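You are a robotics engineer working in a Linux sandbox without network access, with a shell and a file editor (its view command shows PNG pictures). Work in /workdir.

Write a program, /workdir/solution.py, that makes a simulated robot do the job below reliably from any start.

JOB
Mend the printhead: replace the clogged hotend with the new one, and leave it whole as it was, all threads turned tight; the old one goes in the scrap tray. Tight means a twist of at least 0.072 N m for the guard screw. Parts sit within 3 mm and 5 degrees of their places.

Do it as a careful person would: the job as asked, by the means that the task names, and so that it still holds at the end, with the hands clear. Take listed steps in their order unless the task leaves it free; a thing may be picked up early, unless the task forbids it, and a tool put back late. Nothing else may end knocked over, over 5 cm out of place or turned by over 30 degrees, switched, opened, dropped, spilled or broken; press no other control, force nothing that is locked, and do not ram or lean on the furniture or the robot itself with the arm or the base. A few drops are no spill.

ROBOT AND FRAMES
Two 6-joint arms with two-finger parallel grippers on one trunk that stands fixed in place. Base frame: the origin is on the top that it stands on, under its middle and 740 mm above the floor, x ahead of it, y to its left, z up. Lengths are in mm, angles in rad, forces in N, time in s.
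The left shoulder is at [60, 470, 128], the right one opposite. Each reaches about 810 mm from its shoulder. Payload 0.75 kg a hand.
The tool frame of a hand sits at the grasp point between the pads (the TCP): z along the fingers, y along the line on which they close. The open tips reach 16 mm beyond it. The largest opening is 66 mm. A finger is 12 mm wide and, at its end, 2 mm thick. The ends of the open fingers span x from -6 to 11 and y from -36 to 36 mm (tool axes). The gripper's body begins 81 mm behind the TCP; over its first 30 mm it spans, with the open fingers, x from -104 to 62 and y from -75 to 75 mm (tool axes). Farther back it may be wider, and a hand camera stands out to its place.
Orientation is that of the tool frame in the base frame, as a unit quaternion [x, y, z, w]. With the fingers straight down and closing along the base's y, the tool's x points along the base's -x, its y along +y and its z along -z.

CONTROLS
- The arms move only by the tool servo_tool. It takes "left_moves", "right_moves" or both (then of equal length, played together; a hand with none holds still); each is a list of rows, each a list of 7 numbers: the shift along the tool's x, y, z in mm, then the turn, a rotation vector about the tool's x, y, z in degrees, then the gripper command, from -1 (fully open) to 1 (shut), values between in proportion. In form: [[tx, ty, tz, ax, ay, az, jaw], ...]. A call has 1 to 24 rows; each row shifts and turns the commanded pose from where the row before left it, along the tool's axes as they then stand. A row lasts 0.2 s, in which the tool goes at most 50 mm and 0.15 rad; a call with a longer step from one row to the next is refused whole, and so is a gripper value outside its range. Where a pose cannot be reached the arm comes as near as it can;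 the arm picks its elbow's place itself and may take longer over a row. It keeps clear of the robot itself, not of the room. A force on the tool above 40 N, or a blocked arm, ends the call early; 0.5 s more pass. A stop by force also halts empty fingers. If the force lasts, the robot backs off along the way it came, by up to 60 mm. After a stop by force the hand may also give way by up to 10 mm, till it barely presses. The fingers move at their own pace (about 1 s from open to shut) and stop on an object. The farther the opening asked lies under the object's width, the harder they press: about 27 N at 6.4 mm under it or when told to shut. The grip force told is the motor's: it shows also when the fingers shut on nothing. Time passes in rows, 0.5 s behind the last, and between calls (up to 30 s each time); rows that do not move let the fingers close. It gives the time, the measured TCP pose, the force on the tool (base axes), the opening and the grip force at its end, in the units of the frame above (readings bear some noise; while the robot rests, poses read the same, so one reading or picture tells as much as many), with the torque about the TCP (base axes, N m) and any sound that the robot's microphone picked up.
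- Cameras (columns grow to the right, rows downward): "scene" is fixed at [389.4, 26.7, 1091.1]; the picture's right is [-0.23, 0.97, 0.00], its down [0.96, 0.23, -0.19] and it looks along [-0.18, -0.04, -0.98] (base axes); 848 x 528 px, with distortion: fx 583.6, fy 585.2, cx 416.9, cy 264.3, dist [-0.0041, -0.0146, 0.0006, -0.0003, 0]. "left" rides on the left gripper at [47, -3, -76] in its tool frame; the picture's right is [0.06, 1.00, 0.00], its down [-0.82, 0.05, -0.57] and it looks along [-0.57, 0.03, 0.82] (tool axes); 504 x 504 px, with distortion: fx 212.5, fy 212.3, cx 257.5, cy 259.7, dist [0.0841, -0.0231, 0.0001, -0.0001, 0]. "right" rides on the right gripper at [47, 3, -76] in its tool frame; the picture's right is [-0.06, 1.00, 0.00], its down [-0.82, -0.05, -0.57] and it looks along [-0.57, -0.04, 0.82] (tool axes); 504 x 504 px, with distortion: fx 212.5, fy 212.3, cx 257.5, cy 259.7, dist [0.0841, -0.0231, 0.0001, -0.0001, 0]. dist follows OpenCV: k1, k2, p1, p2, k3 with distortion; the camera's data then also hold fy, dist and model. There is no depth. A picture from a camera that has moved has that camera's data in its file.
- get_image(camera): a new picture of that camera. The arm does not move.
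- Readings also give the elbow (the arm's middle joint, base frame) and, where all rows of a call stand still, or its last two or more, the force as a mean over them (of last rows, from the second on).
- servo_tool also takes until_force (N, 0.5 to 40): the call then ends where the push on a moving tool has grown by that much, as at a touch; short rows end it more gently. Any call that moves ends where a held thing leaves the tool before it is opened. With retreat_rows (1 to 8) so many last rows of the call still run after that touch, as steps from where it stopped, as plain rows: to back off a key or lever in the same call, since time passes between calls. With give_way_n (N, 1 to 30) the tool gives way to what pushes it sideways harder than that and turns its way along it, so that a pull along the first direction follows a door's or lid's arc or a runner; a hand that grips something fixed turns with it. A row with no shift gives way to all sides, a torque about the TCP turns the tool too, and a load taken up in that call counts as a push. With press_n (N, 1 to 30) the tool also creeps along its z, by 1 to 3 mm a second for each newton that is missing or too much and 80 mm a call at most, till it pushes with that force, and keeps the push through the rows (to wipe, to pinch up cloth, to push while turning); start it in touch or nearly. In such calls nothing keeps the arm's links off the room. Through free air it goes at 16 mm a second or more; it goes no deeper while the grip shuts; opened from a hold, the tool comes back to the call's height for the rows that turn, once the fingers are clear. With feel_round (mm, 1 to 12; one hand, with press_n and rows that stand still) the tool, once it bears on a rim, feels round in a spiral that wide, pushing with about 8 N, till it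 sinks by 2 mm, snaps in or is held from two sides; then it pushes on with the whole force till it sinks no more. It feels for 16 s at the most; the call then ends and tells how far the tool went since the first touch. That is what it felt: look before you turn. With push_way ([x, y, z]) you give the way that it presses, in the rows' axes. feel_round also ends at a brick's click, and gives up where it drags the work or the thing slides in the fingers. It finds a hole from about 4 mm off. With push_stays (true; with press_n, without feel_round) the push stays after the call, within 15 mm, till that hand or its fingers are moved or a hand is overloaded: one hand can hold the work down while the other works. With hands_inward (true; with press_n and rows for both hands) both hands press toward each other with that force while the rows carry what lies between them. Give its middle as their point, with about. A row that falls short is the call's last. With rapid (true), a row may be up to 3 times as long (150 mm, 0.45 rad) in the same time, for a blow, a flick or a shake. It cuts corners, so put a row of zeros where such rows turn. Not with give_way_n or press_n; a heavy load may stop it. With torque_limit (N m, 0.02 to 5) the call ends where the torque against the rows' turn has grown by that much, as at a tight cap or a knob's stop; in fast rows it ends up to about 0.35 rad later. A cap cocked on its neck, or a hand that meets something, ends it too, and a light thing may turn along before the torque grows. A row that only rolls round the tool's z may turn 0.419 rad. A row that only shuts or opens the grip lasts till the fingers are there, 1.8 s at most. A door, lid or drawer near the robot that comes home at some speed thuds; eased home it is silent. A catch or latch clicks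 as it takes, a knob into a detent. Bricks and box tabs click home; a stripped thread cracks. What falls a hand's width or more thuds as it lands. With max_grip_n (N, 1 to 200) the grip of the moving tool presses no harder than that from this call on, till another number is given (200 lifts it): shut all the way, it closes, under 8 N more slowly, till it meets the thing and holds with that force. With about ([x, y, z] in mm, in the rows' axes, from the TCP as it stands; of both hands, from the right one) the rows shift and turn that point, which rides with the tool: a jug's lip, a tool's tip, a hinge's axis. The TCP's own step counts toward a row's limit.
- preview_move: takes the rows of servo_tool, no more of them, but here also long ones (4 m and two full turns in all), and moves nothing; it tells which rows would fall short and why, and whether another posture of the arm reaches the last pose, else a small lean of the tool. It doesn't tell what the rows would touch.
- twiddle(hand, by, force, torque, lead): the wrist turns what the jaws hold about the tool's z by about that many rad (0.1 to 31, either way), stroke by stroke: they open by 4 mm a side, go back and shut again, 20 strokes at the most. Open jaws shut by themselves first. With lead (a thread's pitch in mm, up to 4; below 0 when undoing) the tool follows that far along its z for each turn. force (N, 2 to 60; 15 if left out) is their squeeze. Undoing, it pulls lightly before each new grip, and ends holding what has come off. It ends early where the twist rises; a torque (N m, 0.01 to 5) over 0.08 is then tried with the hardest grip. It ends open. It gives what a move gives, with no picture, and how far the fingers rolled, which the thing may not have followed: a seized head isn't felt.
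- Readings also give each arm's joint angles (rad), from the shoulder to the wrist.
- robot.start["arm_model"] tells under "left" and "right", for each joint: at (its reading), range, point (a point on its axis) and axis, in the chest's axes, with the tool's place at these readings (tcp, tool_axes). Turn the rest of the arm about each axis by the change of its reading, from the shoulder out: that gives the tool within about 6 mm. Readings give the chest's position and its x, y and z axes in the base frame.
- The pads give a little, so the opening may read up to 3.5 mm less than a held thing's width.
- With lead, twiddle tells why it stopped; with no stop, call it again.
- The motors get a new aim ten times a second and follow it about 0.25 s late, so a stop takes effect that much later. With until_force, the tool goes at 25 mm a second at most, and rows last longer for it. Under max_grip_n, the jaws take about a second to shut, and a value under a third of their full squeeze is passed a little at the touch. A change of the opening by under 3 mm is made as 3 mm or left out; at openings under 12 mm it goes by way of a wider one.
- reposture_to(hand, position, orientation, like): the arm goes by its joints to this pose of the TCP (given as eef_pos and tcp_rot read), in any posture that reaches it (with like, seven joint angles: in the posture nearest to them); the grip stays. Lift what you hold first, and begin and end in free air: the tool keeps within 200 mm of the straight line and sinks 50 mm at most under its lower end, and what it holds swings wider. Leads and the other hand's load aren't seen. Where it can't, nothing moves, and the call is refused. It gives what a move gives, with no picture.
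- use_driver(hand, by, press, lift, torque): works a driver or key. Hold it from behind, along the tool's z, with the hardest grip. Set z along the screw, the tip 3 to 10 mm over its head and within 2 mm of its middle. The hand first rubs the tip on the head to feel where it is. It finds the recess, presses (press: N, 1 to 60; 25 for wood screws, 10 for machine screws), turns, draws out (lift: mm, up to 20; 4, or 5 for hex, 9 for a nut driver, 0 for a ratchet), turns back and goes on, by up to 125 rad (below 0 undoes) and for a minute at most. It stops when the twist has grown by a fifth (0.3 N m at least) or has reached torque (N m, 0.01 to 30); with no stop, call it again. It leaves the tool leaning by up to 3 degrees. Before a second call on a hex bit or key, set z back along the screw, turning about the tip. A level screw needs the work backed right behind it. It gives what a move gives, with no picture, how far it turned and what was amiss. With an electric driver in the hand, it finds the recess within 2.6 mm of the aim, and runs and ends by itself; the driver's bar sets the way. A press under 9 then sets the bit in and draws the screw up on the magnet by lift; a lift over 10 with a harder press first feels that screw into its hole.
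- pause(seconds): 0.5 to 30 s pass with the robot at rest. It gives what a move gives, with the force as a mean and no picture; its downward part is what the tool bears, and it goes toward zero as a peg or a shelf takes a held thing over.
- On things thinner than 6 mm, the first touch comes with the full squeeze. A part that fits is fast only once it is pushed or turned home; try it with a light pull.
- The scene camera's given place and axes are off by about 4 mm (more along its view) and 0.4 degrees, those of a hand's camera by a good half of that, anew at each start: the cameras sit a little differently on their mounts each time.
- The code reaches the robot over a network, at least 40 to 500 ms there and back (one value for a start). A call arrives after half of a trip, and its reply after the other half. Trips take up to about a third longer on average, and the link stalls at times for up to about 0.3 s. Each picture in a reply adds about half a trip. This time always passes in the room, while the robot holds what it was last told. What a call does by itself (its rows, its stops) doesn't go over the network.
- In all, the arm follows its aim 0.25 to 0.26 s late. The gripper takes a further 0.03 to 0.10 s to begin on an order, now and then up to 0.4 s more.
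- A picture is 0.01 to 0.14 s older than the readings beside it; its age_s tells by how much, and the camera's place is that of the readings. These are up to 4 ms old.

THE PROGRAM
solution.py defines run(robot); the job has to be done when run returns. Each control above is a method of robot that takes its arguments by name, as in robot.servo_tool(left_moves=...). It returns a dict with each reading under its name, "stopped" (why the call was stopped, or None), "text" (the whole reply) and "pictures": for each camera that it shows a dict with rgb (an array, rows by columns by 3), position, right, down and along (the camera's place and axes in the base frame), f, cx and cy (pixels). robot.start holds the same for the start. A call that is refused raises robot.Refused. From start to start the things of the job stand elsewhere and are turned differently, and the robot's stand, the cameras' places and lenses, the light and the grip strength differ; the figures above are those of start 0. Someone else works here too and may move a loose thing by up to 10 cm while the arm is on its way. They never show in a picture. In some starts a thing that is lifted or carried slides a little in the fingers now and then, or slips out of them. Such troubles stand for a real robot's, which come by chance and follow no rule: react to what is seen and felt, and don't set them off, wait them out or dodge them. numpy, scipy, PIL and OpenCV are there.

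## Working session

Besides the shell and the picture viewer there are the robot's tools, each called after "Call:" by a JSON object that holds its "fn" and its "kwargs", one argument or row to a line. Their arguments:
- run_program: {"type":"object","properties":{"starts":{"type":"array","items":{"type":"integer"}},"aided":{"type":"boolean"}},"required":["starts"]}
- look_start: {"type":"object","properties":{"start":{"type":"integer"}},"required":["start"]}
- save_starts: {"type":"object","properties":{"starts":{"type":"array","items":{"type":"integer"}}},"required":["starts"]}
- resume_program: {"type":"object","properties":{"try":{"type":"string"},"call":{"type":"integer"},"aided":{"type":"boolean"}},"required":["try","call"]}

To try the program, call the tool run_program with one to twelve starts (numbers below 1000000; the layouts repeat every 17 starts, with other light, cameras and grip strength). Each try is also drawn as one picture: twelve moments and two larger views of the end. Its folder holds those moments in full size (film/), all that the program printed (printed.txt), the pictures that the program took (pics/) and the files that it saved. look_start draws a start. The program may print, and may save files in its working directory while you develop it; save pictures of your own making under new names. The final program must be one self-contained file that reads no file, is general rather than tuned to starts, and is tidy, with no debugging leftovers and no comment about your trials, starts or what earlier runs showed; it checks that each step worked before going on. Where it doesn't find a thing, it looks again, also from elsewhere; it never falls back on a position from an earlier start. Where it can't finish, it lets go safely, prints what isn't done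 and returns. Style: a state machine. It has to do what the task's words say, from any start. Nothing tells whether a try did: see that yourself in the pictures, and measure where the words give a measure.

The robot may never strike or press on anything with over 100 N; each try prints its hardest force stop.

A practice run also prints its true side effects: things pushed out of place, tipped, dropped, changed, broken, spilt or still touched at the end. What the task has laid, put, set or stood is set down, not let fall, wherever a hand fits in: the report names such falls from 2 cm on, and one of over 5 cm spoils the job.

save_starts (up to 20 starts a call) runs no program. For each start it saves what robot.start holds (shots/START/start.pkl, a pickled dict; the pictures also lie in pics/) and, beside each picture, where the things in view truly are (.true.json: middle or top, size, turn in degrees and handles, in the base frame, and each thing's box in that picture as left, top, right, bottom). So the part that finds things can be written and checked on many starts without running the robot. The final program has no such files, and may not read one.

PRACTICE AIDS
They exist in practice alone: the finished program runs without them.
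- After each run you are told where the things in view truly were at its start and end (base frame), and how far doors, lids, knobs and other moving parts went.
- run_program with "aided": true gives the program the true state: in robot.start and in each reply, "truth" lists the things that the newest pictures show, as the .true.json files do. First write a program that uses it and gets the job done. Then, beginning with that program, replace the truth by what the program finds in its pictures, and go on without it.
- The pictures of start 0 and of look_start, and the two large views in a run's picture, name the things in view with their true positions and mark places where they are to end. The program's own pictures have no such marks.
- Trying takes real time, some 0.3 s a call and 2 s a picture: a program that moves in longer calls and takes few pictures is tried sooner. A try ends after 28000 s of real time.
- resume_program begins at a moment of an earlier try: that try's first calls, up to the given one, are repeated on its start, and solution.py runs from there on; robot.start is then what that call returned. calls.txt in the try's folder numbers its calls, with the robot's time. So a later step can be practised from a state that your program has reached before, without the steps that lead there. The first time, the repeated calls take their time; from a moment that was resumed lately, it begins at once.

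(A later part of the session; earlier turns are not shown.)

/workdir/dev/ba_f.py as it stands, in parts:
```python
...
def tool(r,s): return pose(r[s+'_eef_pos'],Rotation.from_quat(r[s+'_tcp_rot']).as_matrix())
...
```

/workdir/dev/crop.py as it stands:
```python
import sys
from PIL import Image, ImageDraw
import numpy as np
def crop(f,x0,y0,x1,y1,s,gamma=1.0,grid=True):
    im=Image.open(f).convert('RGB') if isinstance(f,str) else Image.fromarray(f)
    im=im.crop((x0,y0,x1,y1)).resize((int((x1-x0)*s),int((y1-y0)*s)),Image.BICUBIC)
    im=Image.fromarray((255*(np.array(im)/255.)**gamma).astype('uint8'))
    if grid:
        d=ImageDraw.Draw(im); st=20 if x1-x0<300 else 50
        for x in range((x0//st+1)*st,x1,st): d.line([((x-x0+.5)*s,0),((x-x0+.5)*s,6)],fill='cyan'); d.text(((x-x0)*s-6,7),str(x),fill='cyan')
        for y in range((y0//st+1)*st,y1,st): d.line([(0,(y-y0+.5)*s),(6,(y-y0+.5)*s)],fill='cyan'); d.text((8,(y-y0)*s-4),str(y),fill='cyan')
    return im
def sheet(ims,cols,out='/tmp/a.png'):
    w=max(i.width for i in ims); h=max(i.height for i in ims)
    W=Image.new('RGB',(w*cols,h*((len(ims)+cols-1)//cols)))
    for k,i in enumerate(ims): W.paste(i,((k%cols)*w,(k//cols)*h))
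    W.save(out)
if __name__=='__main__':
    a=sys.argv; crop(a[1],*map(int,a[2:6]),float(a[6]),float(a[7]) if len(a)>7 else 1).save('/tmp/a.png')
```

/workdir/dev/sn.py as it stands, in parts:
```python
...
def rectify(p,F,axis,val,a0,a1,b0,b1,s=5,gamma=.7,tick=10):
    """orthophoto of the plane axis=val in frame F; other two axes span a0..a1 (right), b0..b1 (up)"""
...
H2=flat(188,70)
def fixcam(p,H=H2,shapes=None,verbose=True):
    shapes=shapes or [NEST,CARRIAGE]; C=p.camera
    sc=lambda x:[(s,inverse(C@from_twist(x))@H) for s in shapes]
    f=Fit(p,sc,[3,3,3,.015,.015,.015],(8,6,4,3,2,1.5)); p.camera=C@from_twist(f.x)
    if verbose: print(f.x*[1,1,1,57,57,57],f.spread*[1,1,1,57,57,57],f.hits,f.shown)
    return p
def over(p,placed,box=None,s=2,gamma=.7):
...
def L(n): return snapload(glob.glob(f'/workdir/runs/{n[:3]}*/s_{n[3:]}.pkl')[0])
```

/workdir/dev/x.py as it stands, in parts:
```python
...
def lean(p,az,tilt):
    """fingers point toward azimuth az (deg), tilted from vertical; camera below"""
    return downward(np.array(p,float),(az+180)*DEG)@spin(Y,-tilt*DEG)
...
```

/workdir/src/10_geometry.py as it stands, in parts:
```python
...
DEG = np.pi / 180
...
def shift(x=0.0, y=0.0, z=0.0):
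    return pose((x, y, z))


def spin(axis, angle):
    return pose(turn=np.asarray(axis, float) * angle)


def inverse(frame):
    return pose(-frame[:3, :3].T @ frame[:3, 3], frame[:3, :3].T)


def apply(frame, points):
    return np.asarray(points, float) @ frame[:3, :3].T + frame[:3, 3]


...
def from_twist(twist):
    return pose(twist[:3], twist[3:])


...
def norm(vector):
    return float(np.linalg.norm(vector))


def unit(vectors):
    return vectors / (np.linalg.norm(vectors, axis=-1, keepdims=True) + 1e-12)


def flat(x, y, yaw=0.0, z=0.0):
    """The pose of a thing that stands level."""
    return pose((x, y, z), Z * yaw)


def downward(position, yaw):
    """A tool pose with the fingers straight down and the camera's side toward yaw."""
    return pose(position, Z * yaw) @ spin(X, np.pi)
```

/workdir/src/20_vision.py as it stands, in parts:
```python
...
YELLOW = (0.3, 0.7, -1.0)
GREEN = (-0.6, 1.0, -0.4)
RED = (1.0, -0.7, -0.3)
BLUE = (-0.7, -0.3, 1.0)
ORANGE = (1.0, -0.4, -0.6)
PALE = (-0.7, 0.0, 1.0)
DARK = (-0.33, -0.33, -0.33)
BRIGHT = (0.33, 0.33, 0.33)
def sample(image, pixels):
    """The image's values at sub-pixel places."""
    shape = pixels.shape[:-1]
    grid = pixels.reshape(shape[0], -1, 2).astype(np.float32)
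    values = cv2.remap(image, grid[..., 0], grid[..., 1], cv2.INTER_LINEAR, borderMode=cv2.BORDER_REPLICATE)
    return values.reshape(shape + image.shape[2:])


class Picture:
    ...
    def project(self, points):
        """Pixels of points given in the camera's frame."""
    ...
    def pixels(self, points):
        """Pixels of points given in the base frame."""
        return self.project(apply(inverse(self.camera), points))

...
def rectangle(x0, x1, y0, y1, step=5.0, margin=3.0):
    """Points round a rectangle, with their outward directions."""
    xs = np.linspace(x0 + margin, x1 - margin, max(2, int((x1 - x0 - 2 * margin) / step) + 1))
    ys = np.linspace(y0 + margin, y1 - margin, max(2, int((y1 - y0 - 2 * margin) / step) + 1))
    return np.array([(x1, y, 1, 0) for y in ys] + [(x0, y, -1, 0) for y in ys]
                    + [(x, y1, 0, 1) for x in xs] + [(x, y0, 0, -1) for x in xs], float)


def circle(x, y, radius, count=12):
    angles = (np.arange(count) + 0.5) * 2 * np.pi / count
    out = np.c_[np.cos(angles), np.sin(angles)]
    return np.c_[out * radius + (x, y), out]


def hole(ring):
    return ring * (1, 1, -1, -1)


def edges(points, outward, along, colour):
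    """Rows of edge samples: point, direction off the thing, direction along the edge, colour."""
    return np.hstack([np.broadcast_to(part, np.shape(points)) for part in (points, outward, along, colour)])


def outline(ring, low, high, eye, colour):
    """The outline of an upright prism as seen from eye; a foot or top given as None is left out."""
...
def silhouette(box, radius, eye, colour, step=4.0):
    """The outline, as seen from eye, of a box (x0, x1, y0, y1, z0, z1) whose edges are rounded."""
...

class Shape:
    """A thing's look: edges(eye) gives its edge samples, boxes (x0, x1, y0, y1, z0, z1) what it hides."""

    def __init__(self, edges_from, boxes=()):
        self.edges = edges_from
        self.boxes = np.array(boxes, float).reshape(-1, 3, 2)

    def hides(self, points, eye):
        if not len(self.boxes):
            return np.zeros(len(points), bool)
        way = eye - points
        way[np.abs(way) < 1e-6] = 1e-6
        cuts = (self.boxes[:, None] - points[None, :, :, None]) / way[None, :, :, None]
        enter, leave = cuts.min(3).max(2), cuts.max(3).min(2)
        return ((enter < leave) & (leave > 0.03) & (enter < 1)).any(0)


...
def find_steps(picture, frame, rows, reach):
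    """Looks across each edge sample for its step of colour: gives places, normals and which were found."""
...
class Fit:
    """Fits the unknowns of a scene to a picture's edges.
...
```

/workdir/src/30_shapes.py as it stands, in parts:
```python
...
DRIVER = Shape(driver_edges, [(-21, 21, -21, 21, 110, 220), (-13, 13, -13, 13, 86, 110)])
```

View /tmp/a.png

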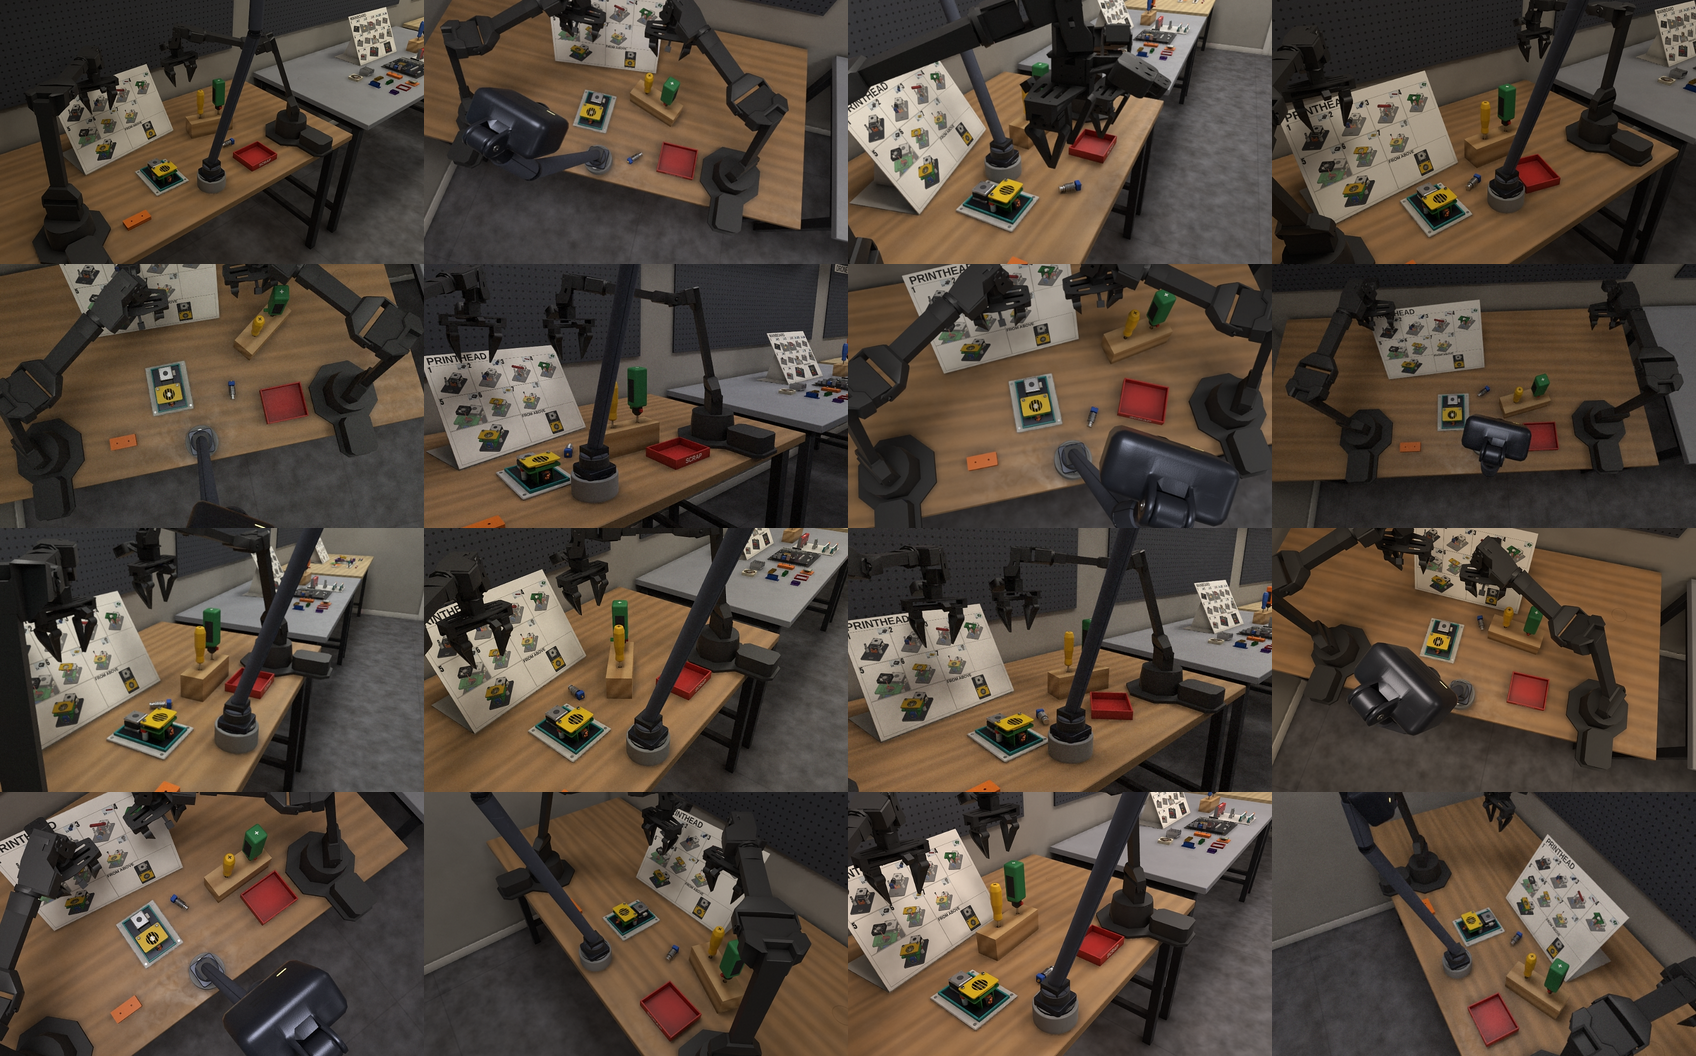

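```bash
cd /workdir && python3 - <<'E'
s=open('src/20_vision.py').read()
s=s.replace('''class Shape:''','''def cylinder(start, end, radius, eye, colour, step=3.0):
    """The two long sides of a rod's outline, as seen from eye."""
    way = np.subtract(end, start)
    points = np.linspace(start, end, max(2, int(norm(way) / step) + 1))
    side = unit(np.cross(way, points - eye))
    return np.vstack([edges(points + sign * radius * side, sign * side, unit(way), colour) for sign in (1, -1)])


class Shape:''',1)
open('src/20_vision.py','w').write(s)
E
cat > dev/dims.py <<'E'
exec(open('/workdir/dev/sn.py').read())
def fitdims(make,p0,sig,views,names=None,show=True):
    """make(params)->Shape ; views=[(picture,pose,sigma6,mid)] ; joint Gauss-Newton over dims and poses"""
    p=np.array(p0,float); sig=np.array(sig,float); n=len(p); xs=[np.zeros(6) for v in views]
    def P(v,x): M=shift(*v[3]); return v[1]@M@from_twist(x)@inverse(M)
    for k,v in enumerate(views):
        sh=make(p); f=Fit(v[0],lambda x:[(sh,inverse(v[0].camera)@P(v,x))],v[2],(10,8,6,4,3,2)); xs[k]=f.x
    for reach in (4,3,2,2,1.5,1.5):
        J=[];R=[]
        for k,v in enumerate(views):
            pic=v[0]; T=inverse(pic.camera)@P(v,xs[k]); eye=inverse(T)[:3,3]
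            rows=np.vstack(make(p).edges(eye)); pts=apply(T,rows[:,:3]); ok=(sample(pic.clear,pic.project(pts))>.99)
            spot,nr,found=find_steps(pic,T,rows,reach); ok&=found
            def m(pp,x):
                r=np.vstack(make(pp).edges(eye))
                if len(r)!=len(rows): return None
                return ((pic.project(apply(inverse(pic.camera)@P(v,x),r[:,:3]))-spot)*nr).sum(1)[ok]
            r=m(p,xs[k]); j=np.zeros((len(r),n+6*len(views)))
            for i in range(n):
                a=m(p+np.eye(n)[i]*1e-3,xs[k])
                j[:,i]=(a-r)*1e3 if a is not None else (r-m(p-np.eye(n)[i]*1e-3,xs[k]))*1e3
            for i in range(6): j[:,n+6*k+i]=(m(p,xs[k]+np.eye(6)[i]*1e-5)-r)*1e5
            J.append(j);R.append(r)
        J=np.vstack(J);R=np.concatenate(R); S=np.r_[sig,np.concatenate([v[2] for v in views])]; x0=np.r_[p-p0,np.concatenate(xs)]
        left=R
        for sc in np.geomspace(reach,.4,8):
            w=1/(1+(left/sc)**2)**2/.4**2; A=J.T@(J*w[:,None])+np.diag(1/S**2); d=-np.linalg.solve(A,J.T@(w*R)+x0/S**2); left=R+J@d
        p=p+d[:n]; xs=[x+d[n+6*k:n+6*k+6] for k,x in enumerate(xs)]
    sd=np.sqrt(np.diag(np.linalg.inv(A)))
    print(' '.join(f'{(names or "p "*n).split()[i]}={p[i]:.2f}({sd[i]:.2f})' for i in range(n)),'inl',(np.abs(left)<.8).sum(),len(left))
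    for x in xs: print('   ',x*[1,1,1,57,57,57])
    return p,[P(v,x) for v,x in zip(views,xs)]
def bbox(p,sh,T,m=15):
    px=p.pixels(apply(T,np.vstack(sh.edges(apply(inverse(T),p.camera[:3,3])))[:,:3])); c=(px.min(0)+px.max(0))/2; r=int((px.max(0)-px.min(0)).max()/2+m)
    return (int(c[0]-r),int(c[1]-r),int(c[0]+r),int(c[1]+r))
def show(sh,views,poses,cols=4,size=360):
    ims=[]
    for v,T in zip(views,poses):
        b=bbox(v[0],sh,T); ims.append(over(v[0],[(sh,T)],b,size/(b[2]-b[0])))
    return ims
SEAT=[.6,.6,.1,.003,.003,.01]; FREE=[4,4,3,.05,.05,.05]; TABLE=[5,5,2,.01,.01,.05]
E
cat > /tmp/v.py <<'E'
exec(open('/workdir/dev/dims.py').read())
def duct(p):
    a,b,w,lo,hi,r,hv=p
    return Shape(lambda e:[outline(rectangle(a,b,-w,w,3.5,6.5),lo,hi,e,GREEN)]+[outline(hole(circle(-7,s*hv,r,12)),None,hi,e,GREEN) for s in (1,-1)])
V=[(fixcam(L('024'+n),verbose=0),H2,SEAT,(-26,0,42)) for n in ('noguard','v0','v1','v2','v3')]
p=L('033duct'); V.append((p,p.tool@inverse(downward((-26,0,57),90*DEG)@shift(-3.8,0,0)),FREE,(-26,0,42)))
p=L('033ductput'); V.append((p,H2@shift(0,240,-10),TABLE,(-26,0,42)))
for v in V: print(apply(inverse(H2),v[0].camera[:3,3]))
q,P=fitdims(duct,[-52,0,38,40,44,4.65,30],[.01,1,1,1,1,1,.01],V,'a b w lo hi r hv'); ims=show(duct(q),V,P)
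def clamp(p):
    a,w,lo,hi,r,hv=p
    return Shape(lambda e:[outline(rectangle(-7-a,-7+a,-w,w,2.5,4),lo,hi,e,RED)]+[outline(hole(circle(-7,s*hv,r,12)),None,hi,e,RED) for s in (1,-1)])
V=[(fixcam(L('033'+n),verbose=0),H2,SEAT,(-7,0,36)) for n in ('c0','c1','c2')]
p=L('034cup'); V.append((p,p.tool@inverse(downward((-7,0,51.5),90*DEG)@shift(-3.8,0,0)),FREE,(-7,0,36)))
p=L('034cput'); V.append((p,H2@shift(60,240,-29),TABLE,(-7,0,36)))
q,P=fitdims(clamp,[7,38,32,40,4.65,30],[1,1,1,1,1,.01],V,'a w lo hi r hv'); ims+=show(clamp(q),V,P)
sheet(ims,4)
E
python3 /tmp/v.py
```

```text
[-30.55  46.13 185.04]
[-29.98  50.1  156.74]
[-74.24  -2.88 157.51]
[ 24.18   3.9  158.22]
[-30.8  168.32  93.72]
[-27.63  85.74 145.74]
[-29.28 324.39 142.01]
a=-52.00(0.01) b=0.29(0.08) w=38.16(0.06) lo=39.24(0.19) hi=43.42(0.14) r=4.17(0.06) hv=30.00(0.01) inl 323 426
    [-0.29 -0.43  0.03  0.03 -0.02  0.28]
    [-0.59  0.18  0.    0.02  0.01  0.05]
    [-0.27  0.31 -0.01  0.    0.07  0.08]
    [ 0.11  1.41 -0.02  0.04 -0.05 -0.25]
    [-0.52 -0.3  -0.02  0.12 -0.    0.01]
    [-1.06 -1.81  9.08  6.59  1.03 -2.94]
    [ 0.84 -5.18 -2.8  -0.75  0.43 -0.66]
a=7.10(0.03) w=37.64(0.10) lo=31.23(0.21) hi=39.49(0.16) r=4.31(0.07) hv=30.00(0.01) inl 276 302
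    [-0.51  0.22 -0.03 -0.04  0.01  0.33]
    [-0.6  -0.72  0.01  0.   -0.   -0.19]
    [-0.48  0.05  0.01  0.01 -0.01  0.18]
    [ 0.04 -1.21  0.36 -1.51  0.06 -0.52]
    [ 0.29 -2.21 -0.57 -0.08  0.03 -0.52]
```

View /tmp/a.png

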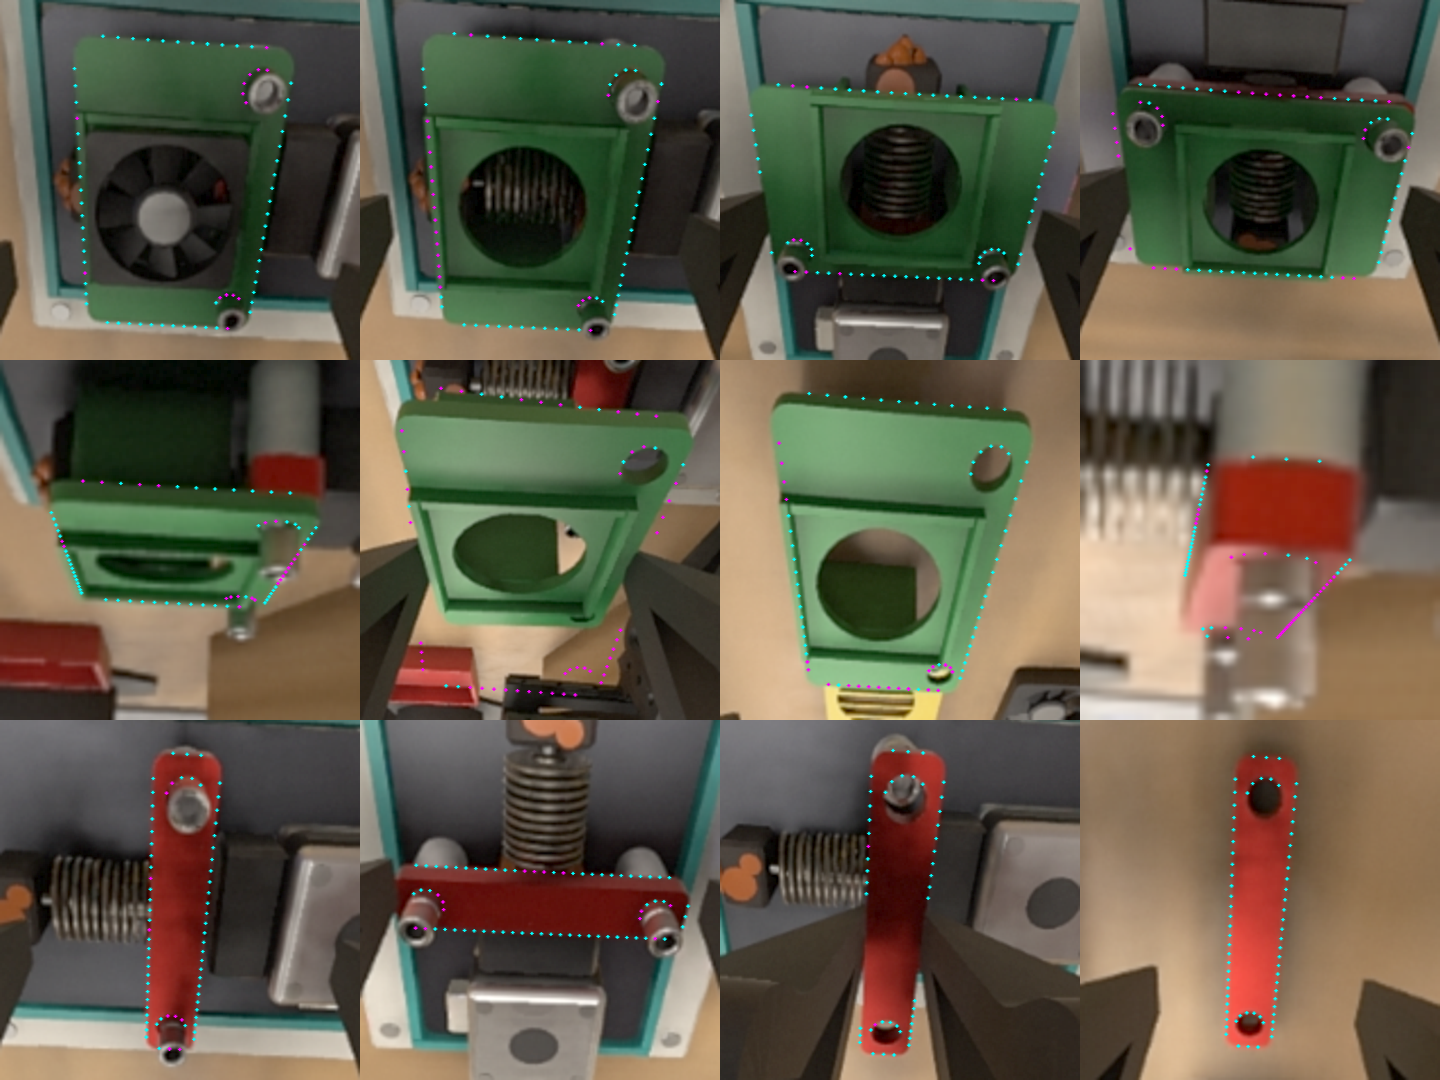

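```bash
cd /workdir && cat > /tmp/v.py <<'E'
exec(open('/workdir/dev/dims.py').read())
def guard(p):
    a,b,w,lo,hi=p
    return Shape(lambda e:[outline(rectangle(a,b,-w,w,3.5,7),lo,hi,e,YELLOW)])
V=[(fixcam(L(n),verbose=0),H2,SEAT,(-26,0,56)) for n in ('038pre',)]
p=L('024guardup'); V.append((p,p.tool@inverse(downward((-26,0,66.5),90*DEG)@shift(-3.8,0,0)),FREE,(-26,0,56)))
p=L('024guardput'); V.append((p,H2@shift(0,160,-50),TABLE,(-26,0,56)))
q,P=fitdims(guard,[-52,0,38,53.5,56.5],[.01,1,1,1,.01],V,'a b w lo hi'); ims=show(guard(q),V,P)
def carr(p):
    du,dz,dr,pu,pv,pz,br,pr,s0,s1,sw,si,sz,slo=p
    def f(e):
        rows=[outline(circle(du,0,dr,16),dz,dz,e,DARK)]
        for s in (1,-1):
            rows+=[outline(circle(pu,s*pv,br,10),pz,pz,e,DARK),cylinder((pu,s*pv,15),(pu,s*pv,29),pr,e,BRIGHT)]
            rows+=[outline(rectangle(s0,s1,*sorted((s*si,s*sw)),1.5,1.2),None,sz,e,ORANGE)]
        r=rectangle(s0,s1,-sw,sw,2.5,1.5); rows+=[outline(r,slo,None,e,ORANGE)]
        return rows
    return Shape(f)
V=[(fixcam(L(n),verbose=0),H2,[1,1,.1,.002,.002,.02],(20,0,36)) for n in ('035c0','035c1','035c2','035put')]
for v in V: print(apply(inverse(H2),v[0].camera[:3,3]))
q,P=fitdims(carr,[41.1,40.9,7.85,-7,30,53.5,2.5,7,-10,-4,13,6.5,26,12],[1,1,.5,.01,.5,1,.5,.5,1,1,1,1,1,2],V,'du dz dr pu pv pz br pr s0 s1 sw si sz slo'); ims+=show(carr(q),V,P)
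def hub(p): return Shape(lambda e:[outline(circle(p[0],0,p[1],16),p[2],p[2],e,BRIGHT),outline(rectangle(-52,.2,-38.1,38.1,3.5,6.5),39.4,43.5,e,GREEN)])
V=[(fixcam(L('024noguard'),verbose=0),H2,SEAT,(-26,0,42))]
q,P=fitdims(hub,[-29,6.5,53],[1,1,1],V,'u r z'); ims+=show(hub(q),V,P)
sheet(ims,4)
E
python3 /tmp/v.py; cp /tmp/a.png /tmp/b.png; cat > /tmp/v.py <<'E'
exec(open('/workdir/dev/dims.py').read())
N=flat(41,-123,-43*DEG,-12)@shift(32,0,0); ims=[]
for k in range(7):
    p=L(f'042h{k}'); c=p.pixels(apply(N,(-32,0,23))); d=norm(p.camera[:3,3]-apply(N,(-32,0,23))); r=int(212*48/d)
    print(apply(inverse(N),p.camera[:3,3]))
    ims.append(crop(p.rgb.astype('uint8'),int(c[0]-r),int(c[1]-r),int(c[0]+r),int(c[1]+r),180/r,.8,False))
sheet(ims,4)
E
python3 /tmp/v.py
```

```text
a=-52.00(0.01) b=0.62(0.09) w=38.66(0.09) lo=53.54(1.00) hi=56.50(0.01) inl 166 168
    [-0.13 -0.42  0.03 -0.16  0.03  0.59]
    [-0.13 -2.21 -0.11  0.17 -0.01  0.46]
    [ 0.77 -2.66 -2.1   0.7  -0.08  0.5 ]
[-38.91 122.03 115.82]
[-52.31  64.07 151.52]
[-75.07  -4.1  140.08]
[ 55.99  85.38 135.29]
du=40.03(0.43) dz=42.30(0.45) dr=7.74(0.09) pu=-7.00(0.01) pv=29.80(0.13) pz=53.43(0.34) br=2.33(0.05) pr=7.07(0.06) s0=-9.63(0.27) s1=-3.83(0.22) sw=12.05(0.12) si=6.78(0.24) sz=27.39(0.53) slo=10.75(0.80) inl 133 154
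    [ 3.7  -1.44  0.02  0.   -0.02  1.66]
    [-0.03 -0.05 -0.01  0.01 -0.02  0.13]
    [-0.67 -0.06  0.01 -0.    0.03 -0.12]
    [0. 0. 0. 0. 0. 0.]
u=-28.87(0.12) r=6.87(0.07) z=52.42(0.33) inl 74 77
    [-0.22 -0.36  0.04  0.   -0.02  0.35]
[ 23.51  -6.8  219.64]
[ 22.15  -3.8  154.13]
[-33.74 -50.83 149.44]
[-80.49   6.11 151.46]
[-76.05   6.25 109.38]
[-75.95   6.38 109.59]
[-75.72   4.54 147.56]
```

View /tmp/b.png

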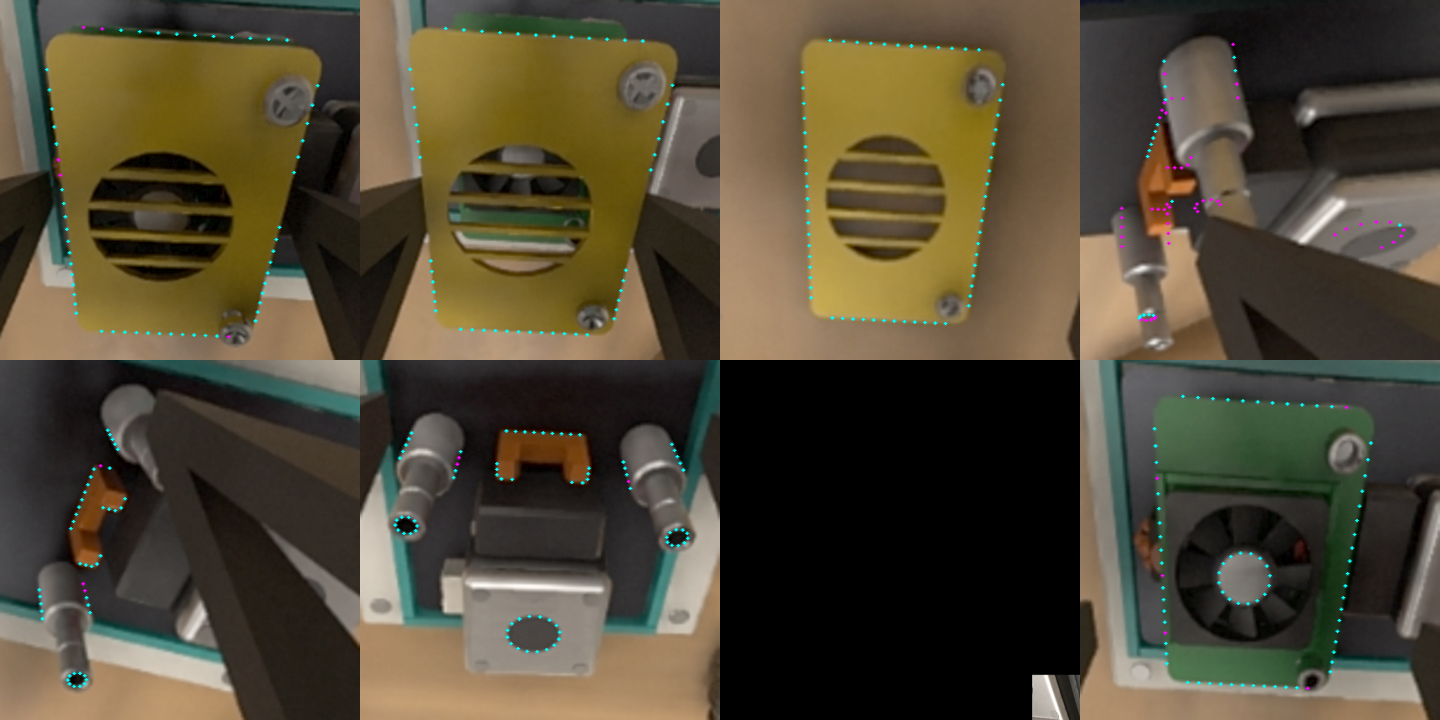

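View /tmp/a.png

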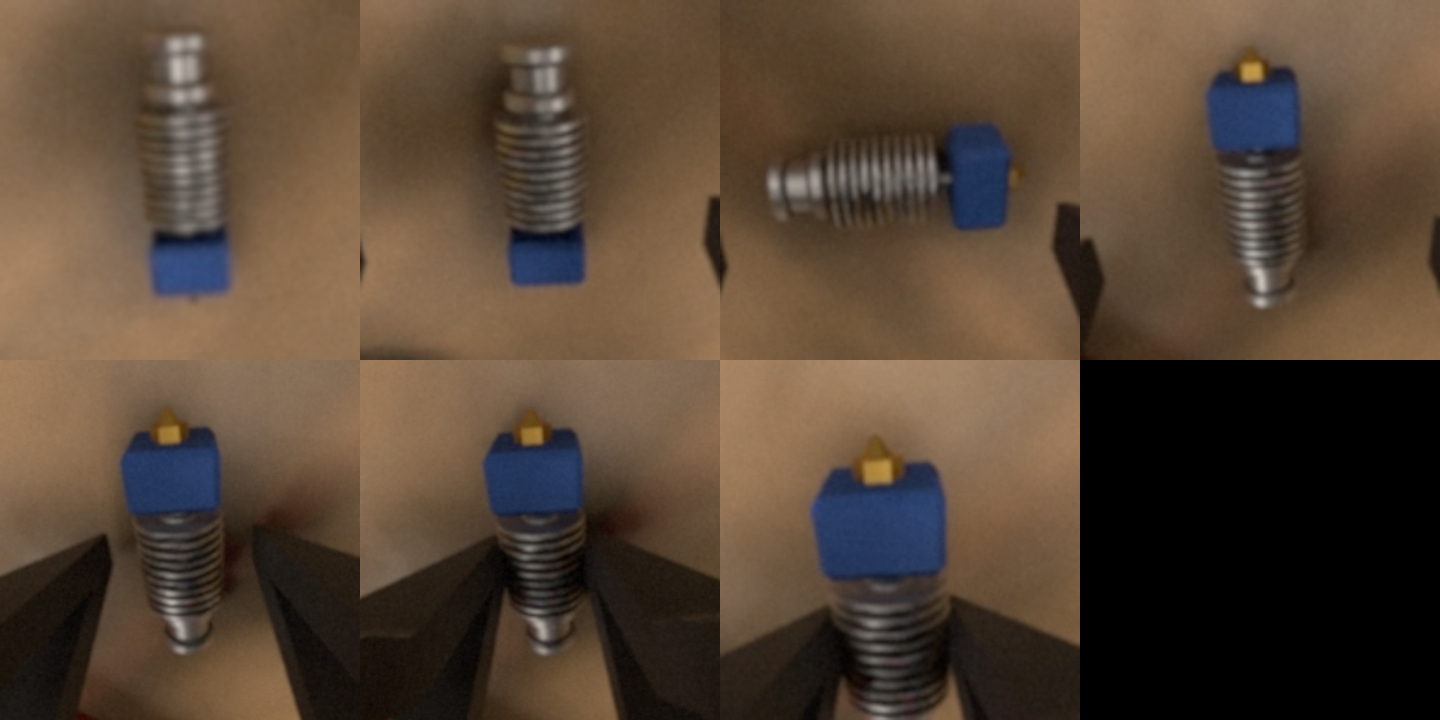

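```bash
cd /workdir && cat > /tmp/v.py <<'E'
exec(open('/workdir/dev/dims.py').read())
YELLOW=(0.8,0.2,-1)
def guard(p):
    a,b,w,lo,hi,gu,gr=p
    return Shape(lambda e:[outline(rectangle(a,b,-w,w,3.5,7),lo,hi,e,YELLOW),outline(hole(circle(gu,0,gr,24)),lo,hi,e,YELLOW)])
V=[(fixcam(L(n),verbose=0),H2,[1.5,1.5,.3,.003,.003,.02],(-26,0,56)) for n in ('038pre',)]
p=L('024guardup'); V.append((p,p.tool@inverse(downward((-26,0,66.5),90*DEG)@shift(-3.8,0,0)),FREE,(-26,0,56)))
p=L('024guardput'); V.append((p,H2@shift(0,160,-50),TABLE,(-26,0,56)))
q,P=fitdims(guard,[-52,0,38,54,56.5,-29,17],[.01,.01,1,1,.01,1,1],V,'a b w lo hi gu gr'); ims=show(guard(q),V,P)
N=flat(41,-123,-43*DEG,-12)@shift(32,0,0)
def hot(col):
  def f(p):
    a,b,w,lo,hi,r,fr,f0,f1=p
    return Shape(lambda e:[silhouette((a,b,-w,w,lo,hi),r,e,col,1.7),cylinder((-39,0,23),(-18,0,23),fr,e,(-.75,-.3,.55),2.5),cylinder((-9,0,23),(-5,0,23),6,e,PALE,2)])
  return f
V=[(L(f'042h{k}'),N,[5,5,.7,.01,.01,.1],(-40,0,23)) for k in range(6)]
q,P=fitdims(hot(BLUE),[-58.5,-45,10,12,34,2,10.5,0,0],[1,.01,1,1,1,1,1,1,1],V,'a b w lo hi r fr f0 f1'); ims+=show(hot(BLUE)(q),V,P)
V=[(fixcam(L(n),verbose=0),H2,[1,1,.3,.01,.01,.03],(-40,0,23)) for n in ('034c1','034c2','035g0')]
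q,P=fitdims(hot(DARK),q,[.01]*9,V,'a b w lo hi r fr f0 f1'); ims+=show(hot(DARK)(q),V,P)
sheet(ims,4)
E
python3 /tmp/v.py; cp /tmp/a.png /tmp/b.png; cat > /tmp/v.py <<'E'
exec(open('/workdir/dev/dims.py').read())
ims=[]
for n in ('042d0','042d5','042t0','042t1','015up','015over','016at','016n'):
    p=L(n); ims.append(crop(p.rgb.astype('uint8'),0,0,504,470,.75,.8,False)); print(n,p.camera[:3,3],p.camera[:3,2])
sheet(ims,4)
print([(t['name'],t.get('centre'),t.get('size'),t.get('yaw')) for t in L('042d0').truth+L('042t0').truth if 'centre' in t])
E
python3 /tmp/v.py
```

```text
a=-52.00(0.01) b=0.00(0.01) w=38.03(0.06) lo=53.83(0.20) hi=56.50(0.01) gu=-28.98(0.05) gr=17.77(0.06) inl 210 229
    [ 0.15 -0.72  0.64  0.01  0.03  0.66]
    [ 0.12 -1.41  1.09 -0.32  0.14  0.43]
    [ 1.03 -1.92  0.11  0.29 -0.04  0.46]
a=-58.04(0.16) b=-45.00(0.01) w=10.23(0.07) lo=11.99(0.68) hi=33.85(0.51) r=2.58(0.24) fr=10.47(0.13) f0=0.00(1.00) f1=0.00(1.00) inl 274 332
    [-2.08 -0.18 -0.08 -0.19 -0.03 -1.24]
    [-0.33 -0.2  -0.69 -0.16 -0.09 -0.29]
    [ 1.03 -0.23  0.48 -0.08 -0.07 -0.01]
    [ 1.53 -0.24  0.31  0.23  0.41  1.33]
    [ 0.96  0.19  0.15  0.03 -0.12  0.77]
    [ 1.18  0.53 -0.04  0.04 -0.26  0.04]
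a=-58.04(0.01) b=-45.00(0.01) w=10.23(0.01) lo=11.99(0.01) hi=33.85(0.01) r=2.58(0.01) fr=10.47(0.01) f0=0.00(0.01) f1=0.00(0.01) inl 98 139
    [ 0.4  -0.33 -0.08  0.16 -0.04  0.86]
    [ 2.16  0.02  0.05 -0.56  0.35  1.84]
    [ 0.51 -0.16 -0.11 -0.16 -0.14 -0.04]
042d0 [ 184.59 -336.39  194.42] [ 0.37  0.89 -0.26]
042d5 [ 205.37 -350.31  267.86] [ 0.29  0.92 -0.28]
042t0 [  93.55 -300.29  276.35] [ 0.05  0.57 -0.82]
042t1 [  64.67 -289.06  167.27] [ 0.04  0.57 -0.82]
015up [ 211.58 -269.27  255.08] [ 0.38  0.89 -0.26]
015over [159.74 -44.11 249.47] [ 0.21  0.94 -0.26]
016at [160.89 -42.34 229.85] [ 0.21  0.94 -0.26]
016n [278.2  217.96 186.13] [-0.39 -0.72 -0.57]
[('new hotend', [41.0, -123.0, 11.0], [22.0, 64.0, 22.0], -133.0), ('neck clamp', [181.0, 70.0, 35.0], [76.0, 14.0, 11.0], -90.0), ('fan duct', [162.0, 70.0, 29.0], [76.0, 52.0, 38.0], -90.0), ('small fan', [159.0, 70.0, 49.0], [40.0, 40.0, 10.0], -90.0), ('fan guard', [162.0, 70.0, 53.0], [76.0, 52.0, 7.0], -90.0), ('guard screw', [181.0, 100.0, 54.0], [9.0, 9.0, 14.0], -90.0), ('guard screw', [181.0, 40.0, 54.0], [9.0, 9.0, 14.0], -90.0), ('clogged hotend', [156.0, 70.0, 23.0], [22.0, 64.0, 22.0], -90.0), ('electric cross screwdriver', [247.0, -191.0, 159.0], [42.0, 42.0, 134.0], -111.0), ('way bar (green end pushed in: it drives in; red: o', [252.0, -193.0, 108.0], None, None), ('electric cross screwdriver shaft', [246.0, -191.0, 55.0], None, None), ('cross screwdriver', [276.0, -113.0, 101.0], [32.0, 28.0, 190.0], -111.0), ('tool block', [261.0, -151.0, 35.0], [190.0, 70.0, 70.0], -111.0), ('scrap tray', [68.0, -275.0, 13.0], [130.0, 110.0, 26.0], -90.0), ('screw block', [48.0, 240.0, 7.0], [80.0, 36.0, 14.0], -90.0), ('new hotend', [41.0, -123.0, 11.0], [22.0, 64.0, 22.0], -133.0), ('neck clamp', [181.0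, 70.0, 35.0], [76.0, 14.0, 11.0], -90.0), ('fan duct', [162.0, 70.0, 29.0], [76.0, 52.0, 38.0], -90.0), ('small fan', [159.0, 70.0, 49.0], [40.0, 40.0, 10.0], -90.0), ('fan guard', [162.0, 70.0, 53.0], [76.0, 52.0, 7.0], -90.0), ('guard screw', [181.0, 100.0, 54.0], [9.0, 9.0, 14.0], -90.0), ('guard screw', [181.0, 40.0, 54.0], [9.0, 9.0, 14.0], -90.0), ('clogged hotend', [156.0, 70.0, 23.0], [22.0, 64.0, 22.0], -90.0), ('electric cross screwdriver', [247.0, -188.0, 159.0], [42.0, 42.0, 134.0], -50.0), ('way bar (green end pushed in: it drives in; red: o', [242.0, -192.0, 109.0], None, None), ('scrap tray', [68.0, -275.0, 13.0], [130.0, 110.0, 26.0], -90.0), ('electric cross screwdriver shaft', [246.0, -190.0, 55.0], None, None), ('cross screwdriver', [276.0, -113.0, 101.0], [32.0, 28.0, 190.0], -111.0), ('tool block', [261.0, -151.0, 35.0], [190.0, 70.0, 70.0], -111.0), ('screw block', [48.0, 240.0, 7.0], [80.0, 36.0, 14.0], -90.0)]
```

View /tmp/b.png

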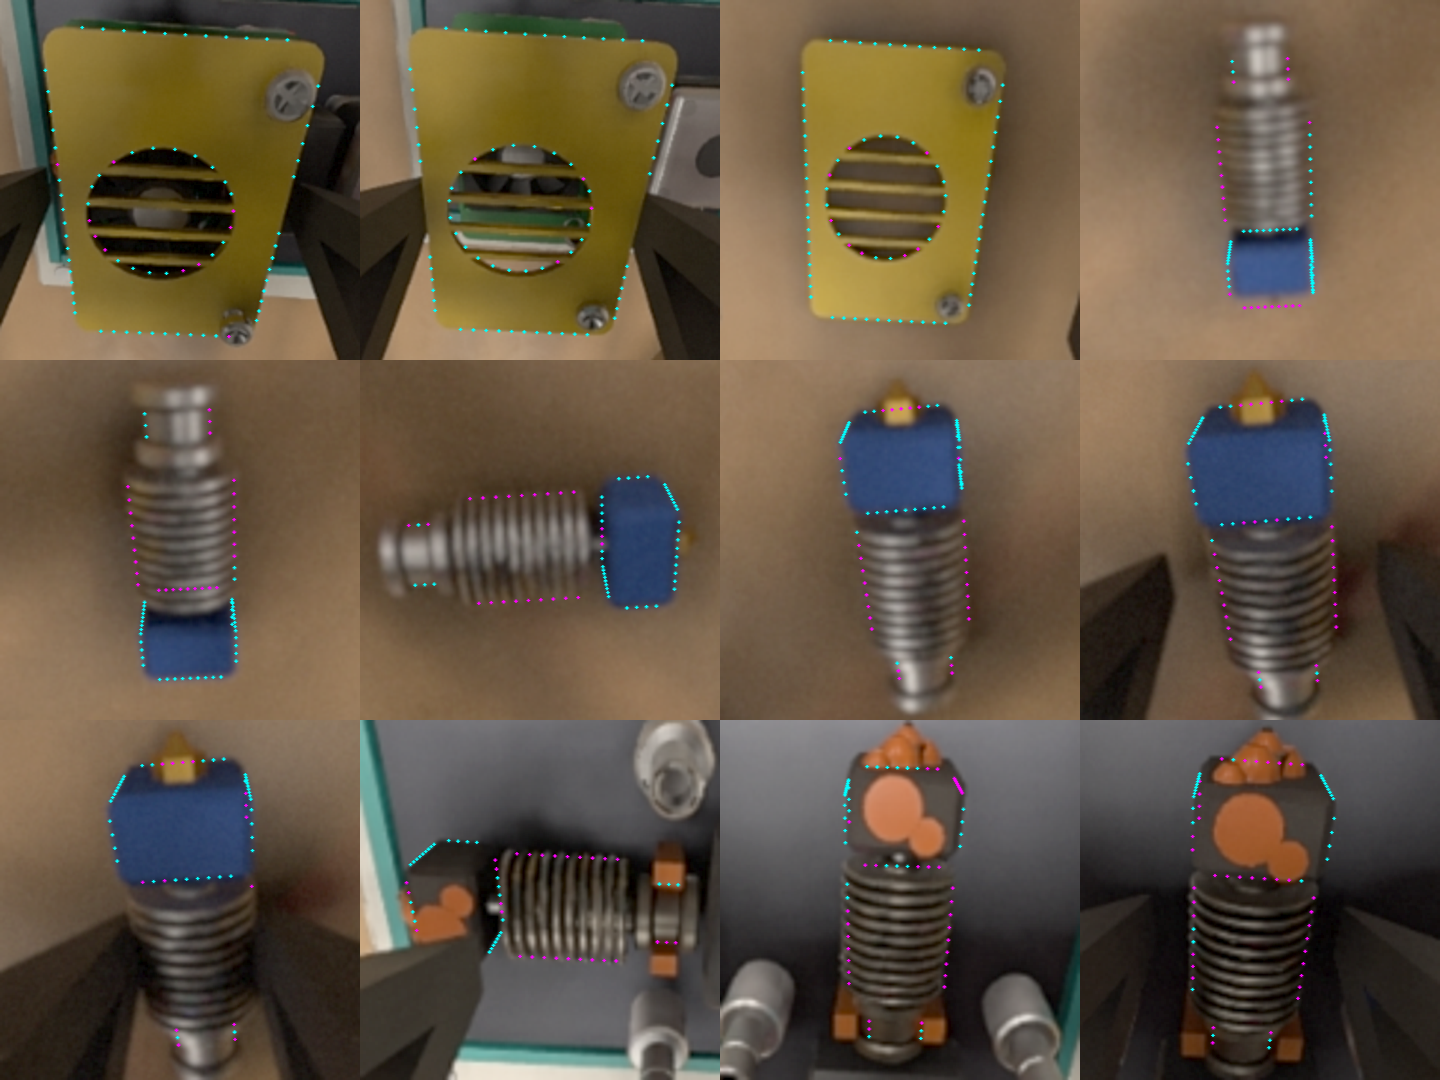

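View /tmp/a.png

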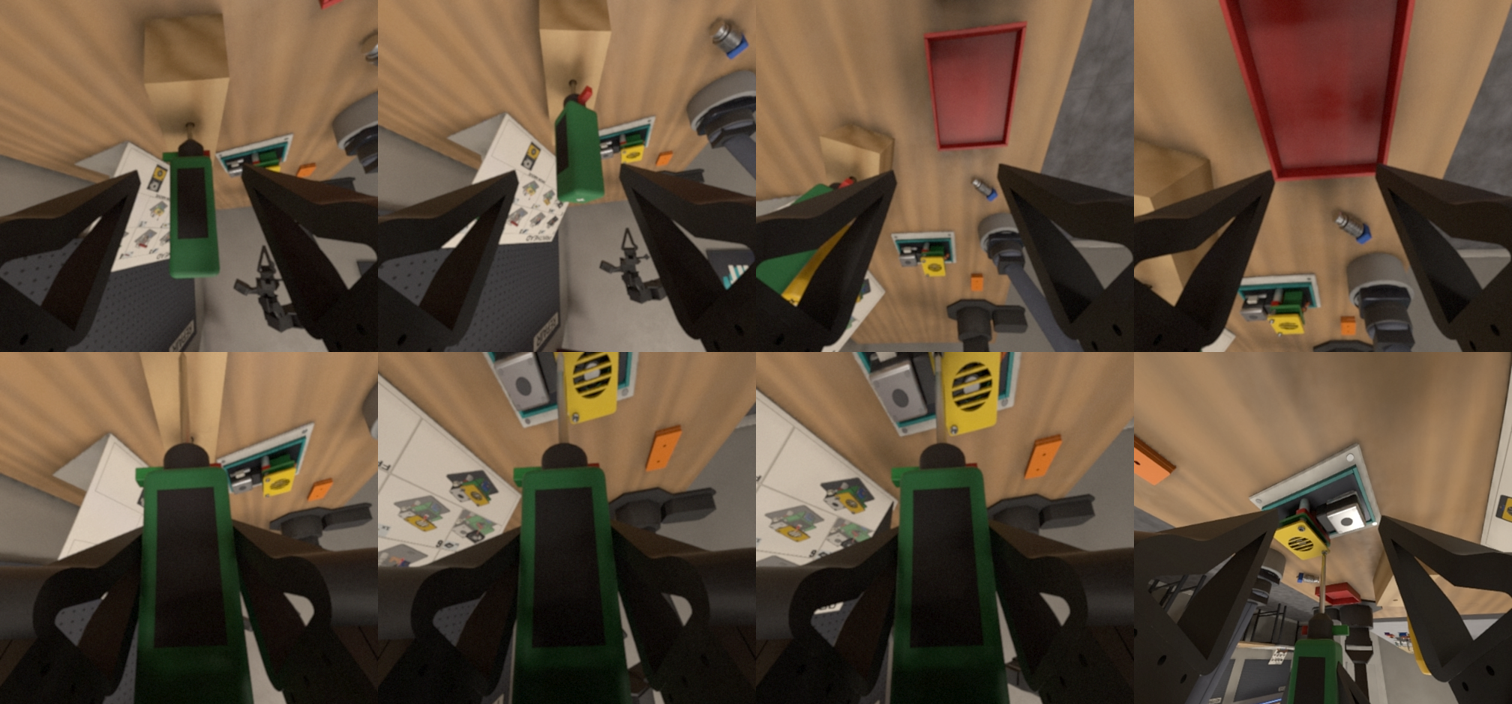

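```bash
cd /workdir && cat > /tmp/v.py <<'E'
exec(open('/workdir/dev/dims.py').read())
ims=[]
def fitD(p,T,sig=[4,4,2,.04,.04,.08]):
    M=shift(0,0,150); at=lambda x:T@M@from_twist(x)@inverse(M)
    f=Fit(p,lambda x:[(DRIVER,inverse(p.camera)@at(x))],sig,(12,8,6,4,3,2,1.5)); print(f.x*[1,1,1,57,57,57],f.hits,f.shown); return at(f.x)
p=L('042d0'); D=fitD(p,flat(246.5,-191,-21*DEG,6)); ims.append(rectify(p,D,1,0,-45,45,40,130,5)); ims.append(rectify(p,inverse(shift(0,0,6))@D@shift(),2,70,-50,50,-60,40,4.5))
p=L('015up'); D=fitD(p,p.tool@inverse(lean((0,0,146),90,40)) if 0 else p.tool@inverse(downward((0,0,146),270*DEG)@spin(Y,-40*DEG))); ims.append(rectify(p,D,1,0,-45,45,-10,130,3.3))
print(inverse(p.tool)@D)
for n in ('016n','015n0','015n1','017p','017r','017t'):
    p=L(n); t=[t for t in p.truth if 'shaft' in t['name']]; print(n,t and (t[0]['pivot'],t[0]['axis']),[ (t['centre'],t['yaw']) for t in p.truth if t['name']=='electric cross screwdriver'],p.camera[:3,3])
    if n[:3]!='017':
        c=p.pixels(np.array(t[0]['pivot'],float)+[0,0,45]); ims.append(crop(p.rgb.astype('uint8'),int(c[0]-100),int(c[1]-100),int(c[0]+100),int(c[1]+100),2.25,.8,False))
sheet(ims,3)
E
python3 /tmp/v.py; grep -h -A3 -i leaflet shots/2/pics/000_scene.true.json | head -c 600
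```

```text
[ 0.07  4.2  -0.09  0.21  0.58  0.76] [102] [104]
[ 0.24 -1.34  0.65 -0.27  0.01 -1.65] [52] [67]
[[  0.02  -0.76  -0.65  95.01]
 [ -1.    -0.03  -0.    -0.2 ]
 [ -0.02   0.65  -0.76 110.02]
 [  0.     0.     0.     1.  ]]
016n ([181.0, 40.0, 59.0], [0.0, 0.0, 1.0]) [([181.0, 41.0, 212.0], -101.0)] [278.2  217.96 186.13]
015n0 ([180.0, 37.0, 78.0], [0.0, 0.0, 1.0]) [([180.0, 38.0, 231.0], -101.0)] [ 76.92 215.25 189.34]
015n1 ([180.0, 37.0, 80.0], [0.0, 0.0, 1.0]) [([180.0, 37.0, 233.0], -101.0)] [278.3  217.66 185.93]
017p ([179.0, 40.0, 98.0], [0.0, 0.0, 1.0]) [([179.0, 40.0, 251.0], -101.0)] [205.2  194.89 218.11]
017r ([180.0, 40.0, 99.0], [0.0, 0.0, 1.0]) [([180.0, 40.0, 252.0], -101.0)] [189.19 140.31 203.87]
017t ([184.0, 39.0, 100.0], [0.0, 0.0, 1.0]) [([183.0, 39.0, 253.0], -101.0)] [188.46 137.89 204.87]
{"time_s": 0.0, "things": [{"name": "new hotend", "centre": [41.0, -123.0, 11.0], "size": [22.0, 64.0, 22.0], "yaw": -133.0, "tilt": 0, "foot_top_z": [0.0, 22.0], "box": [406, 304, 438, 329]}, {"name": "neck clamp", "centre": [181.0, 70.0, 35.0], "size": [76.0, 14.0, 11.0], "yaw": -90.0, "tilt": 0, "foot_top_z": [29.0, 40.0]}, {"name": "fan duct", "centre": [162.0, 70.0, 29.0], "size": [76.0, 52.0, 38.0], "yaw": -90.0, "tilt": 0, "foot_top_z": [10.0, 48.0], "box": [312, 218, 359, 246]}, {"name": "small fan", "centre": [159.0, 70.0, 49.0], "size": [40.0, 40.0, 10.0], "yaw": -90.0, "tilt": 0, "f
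```

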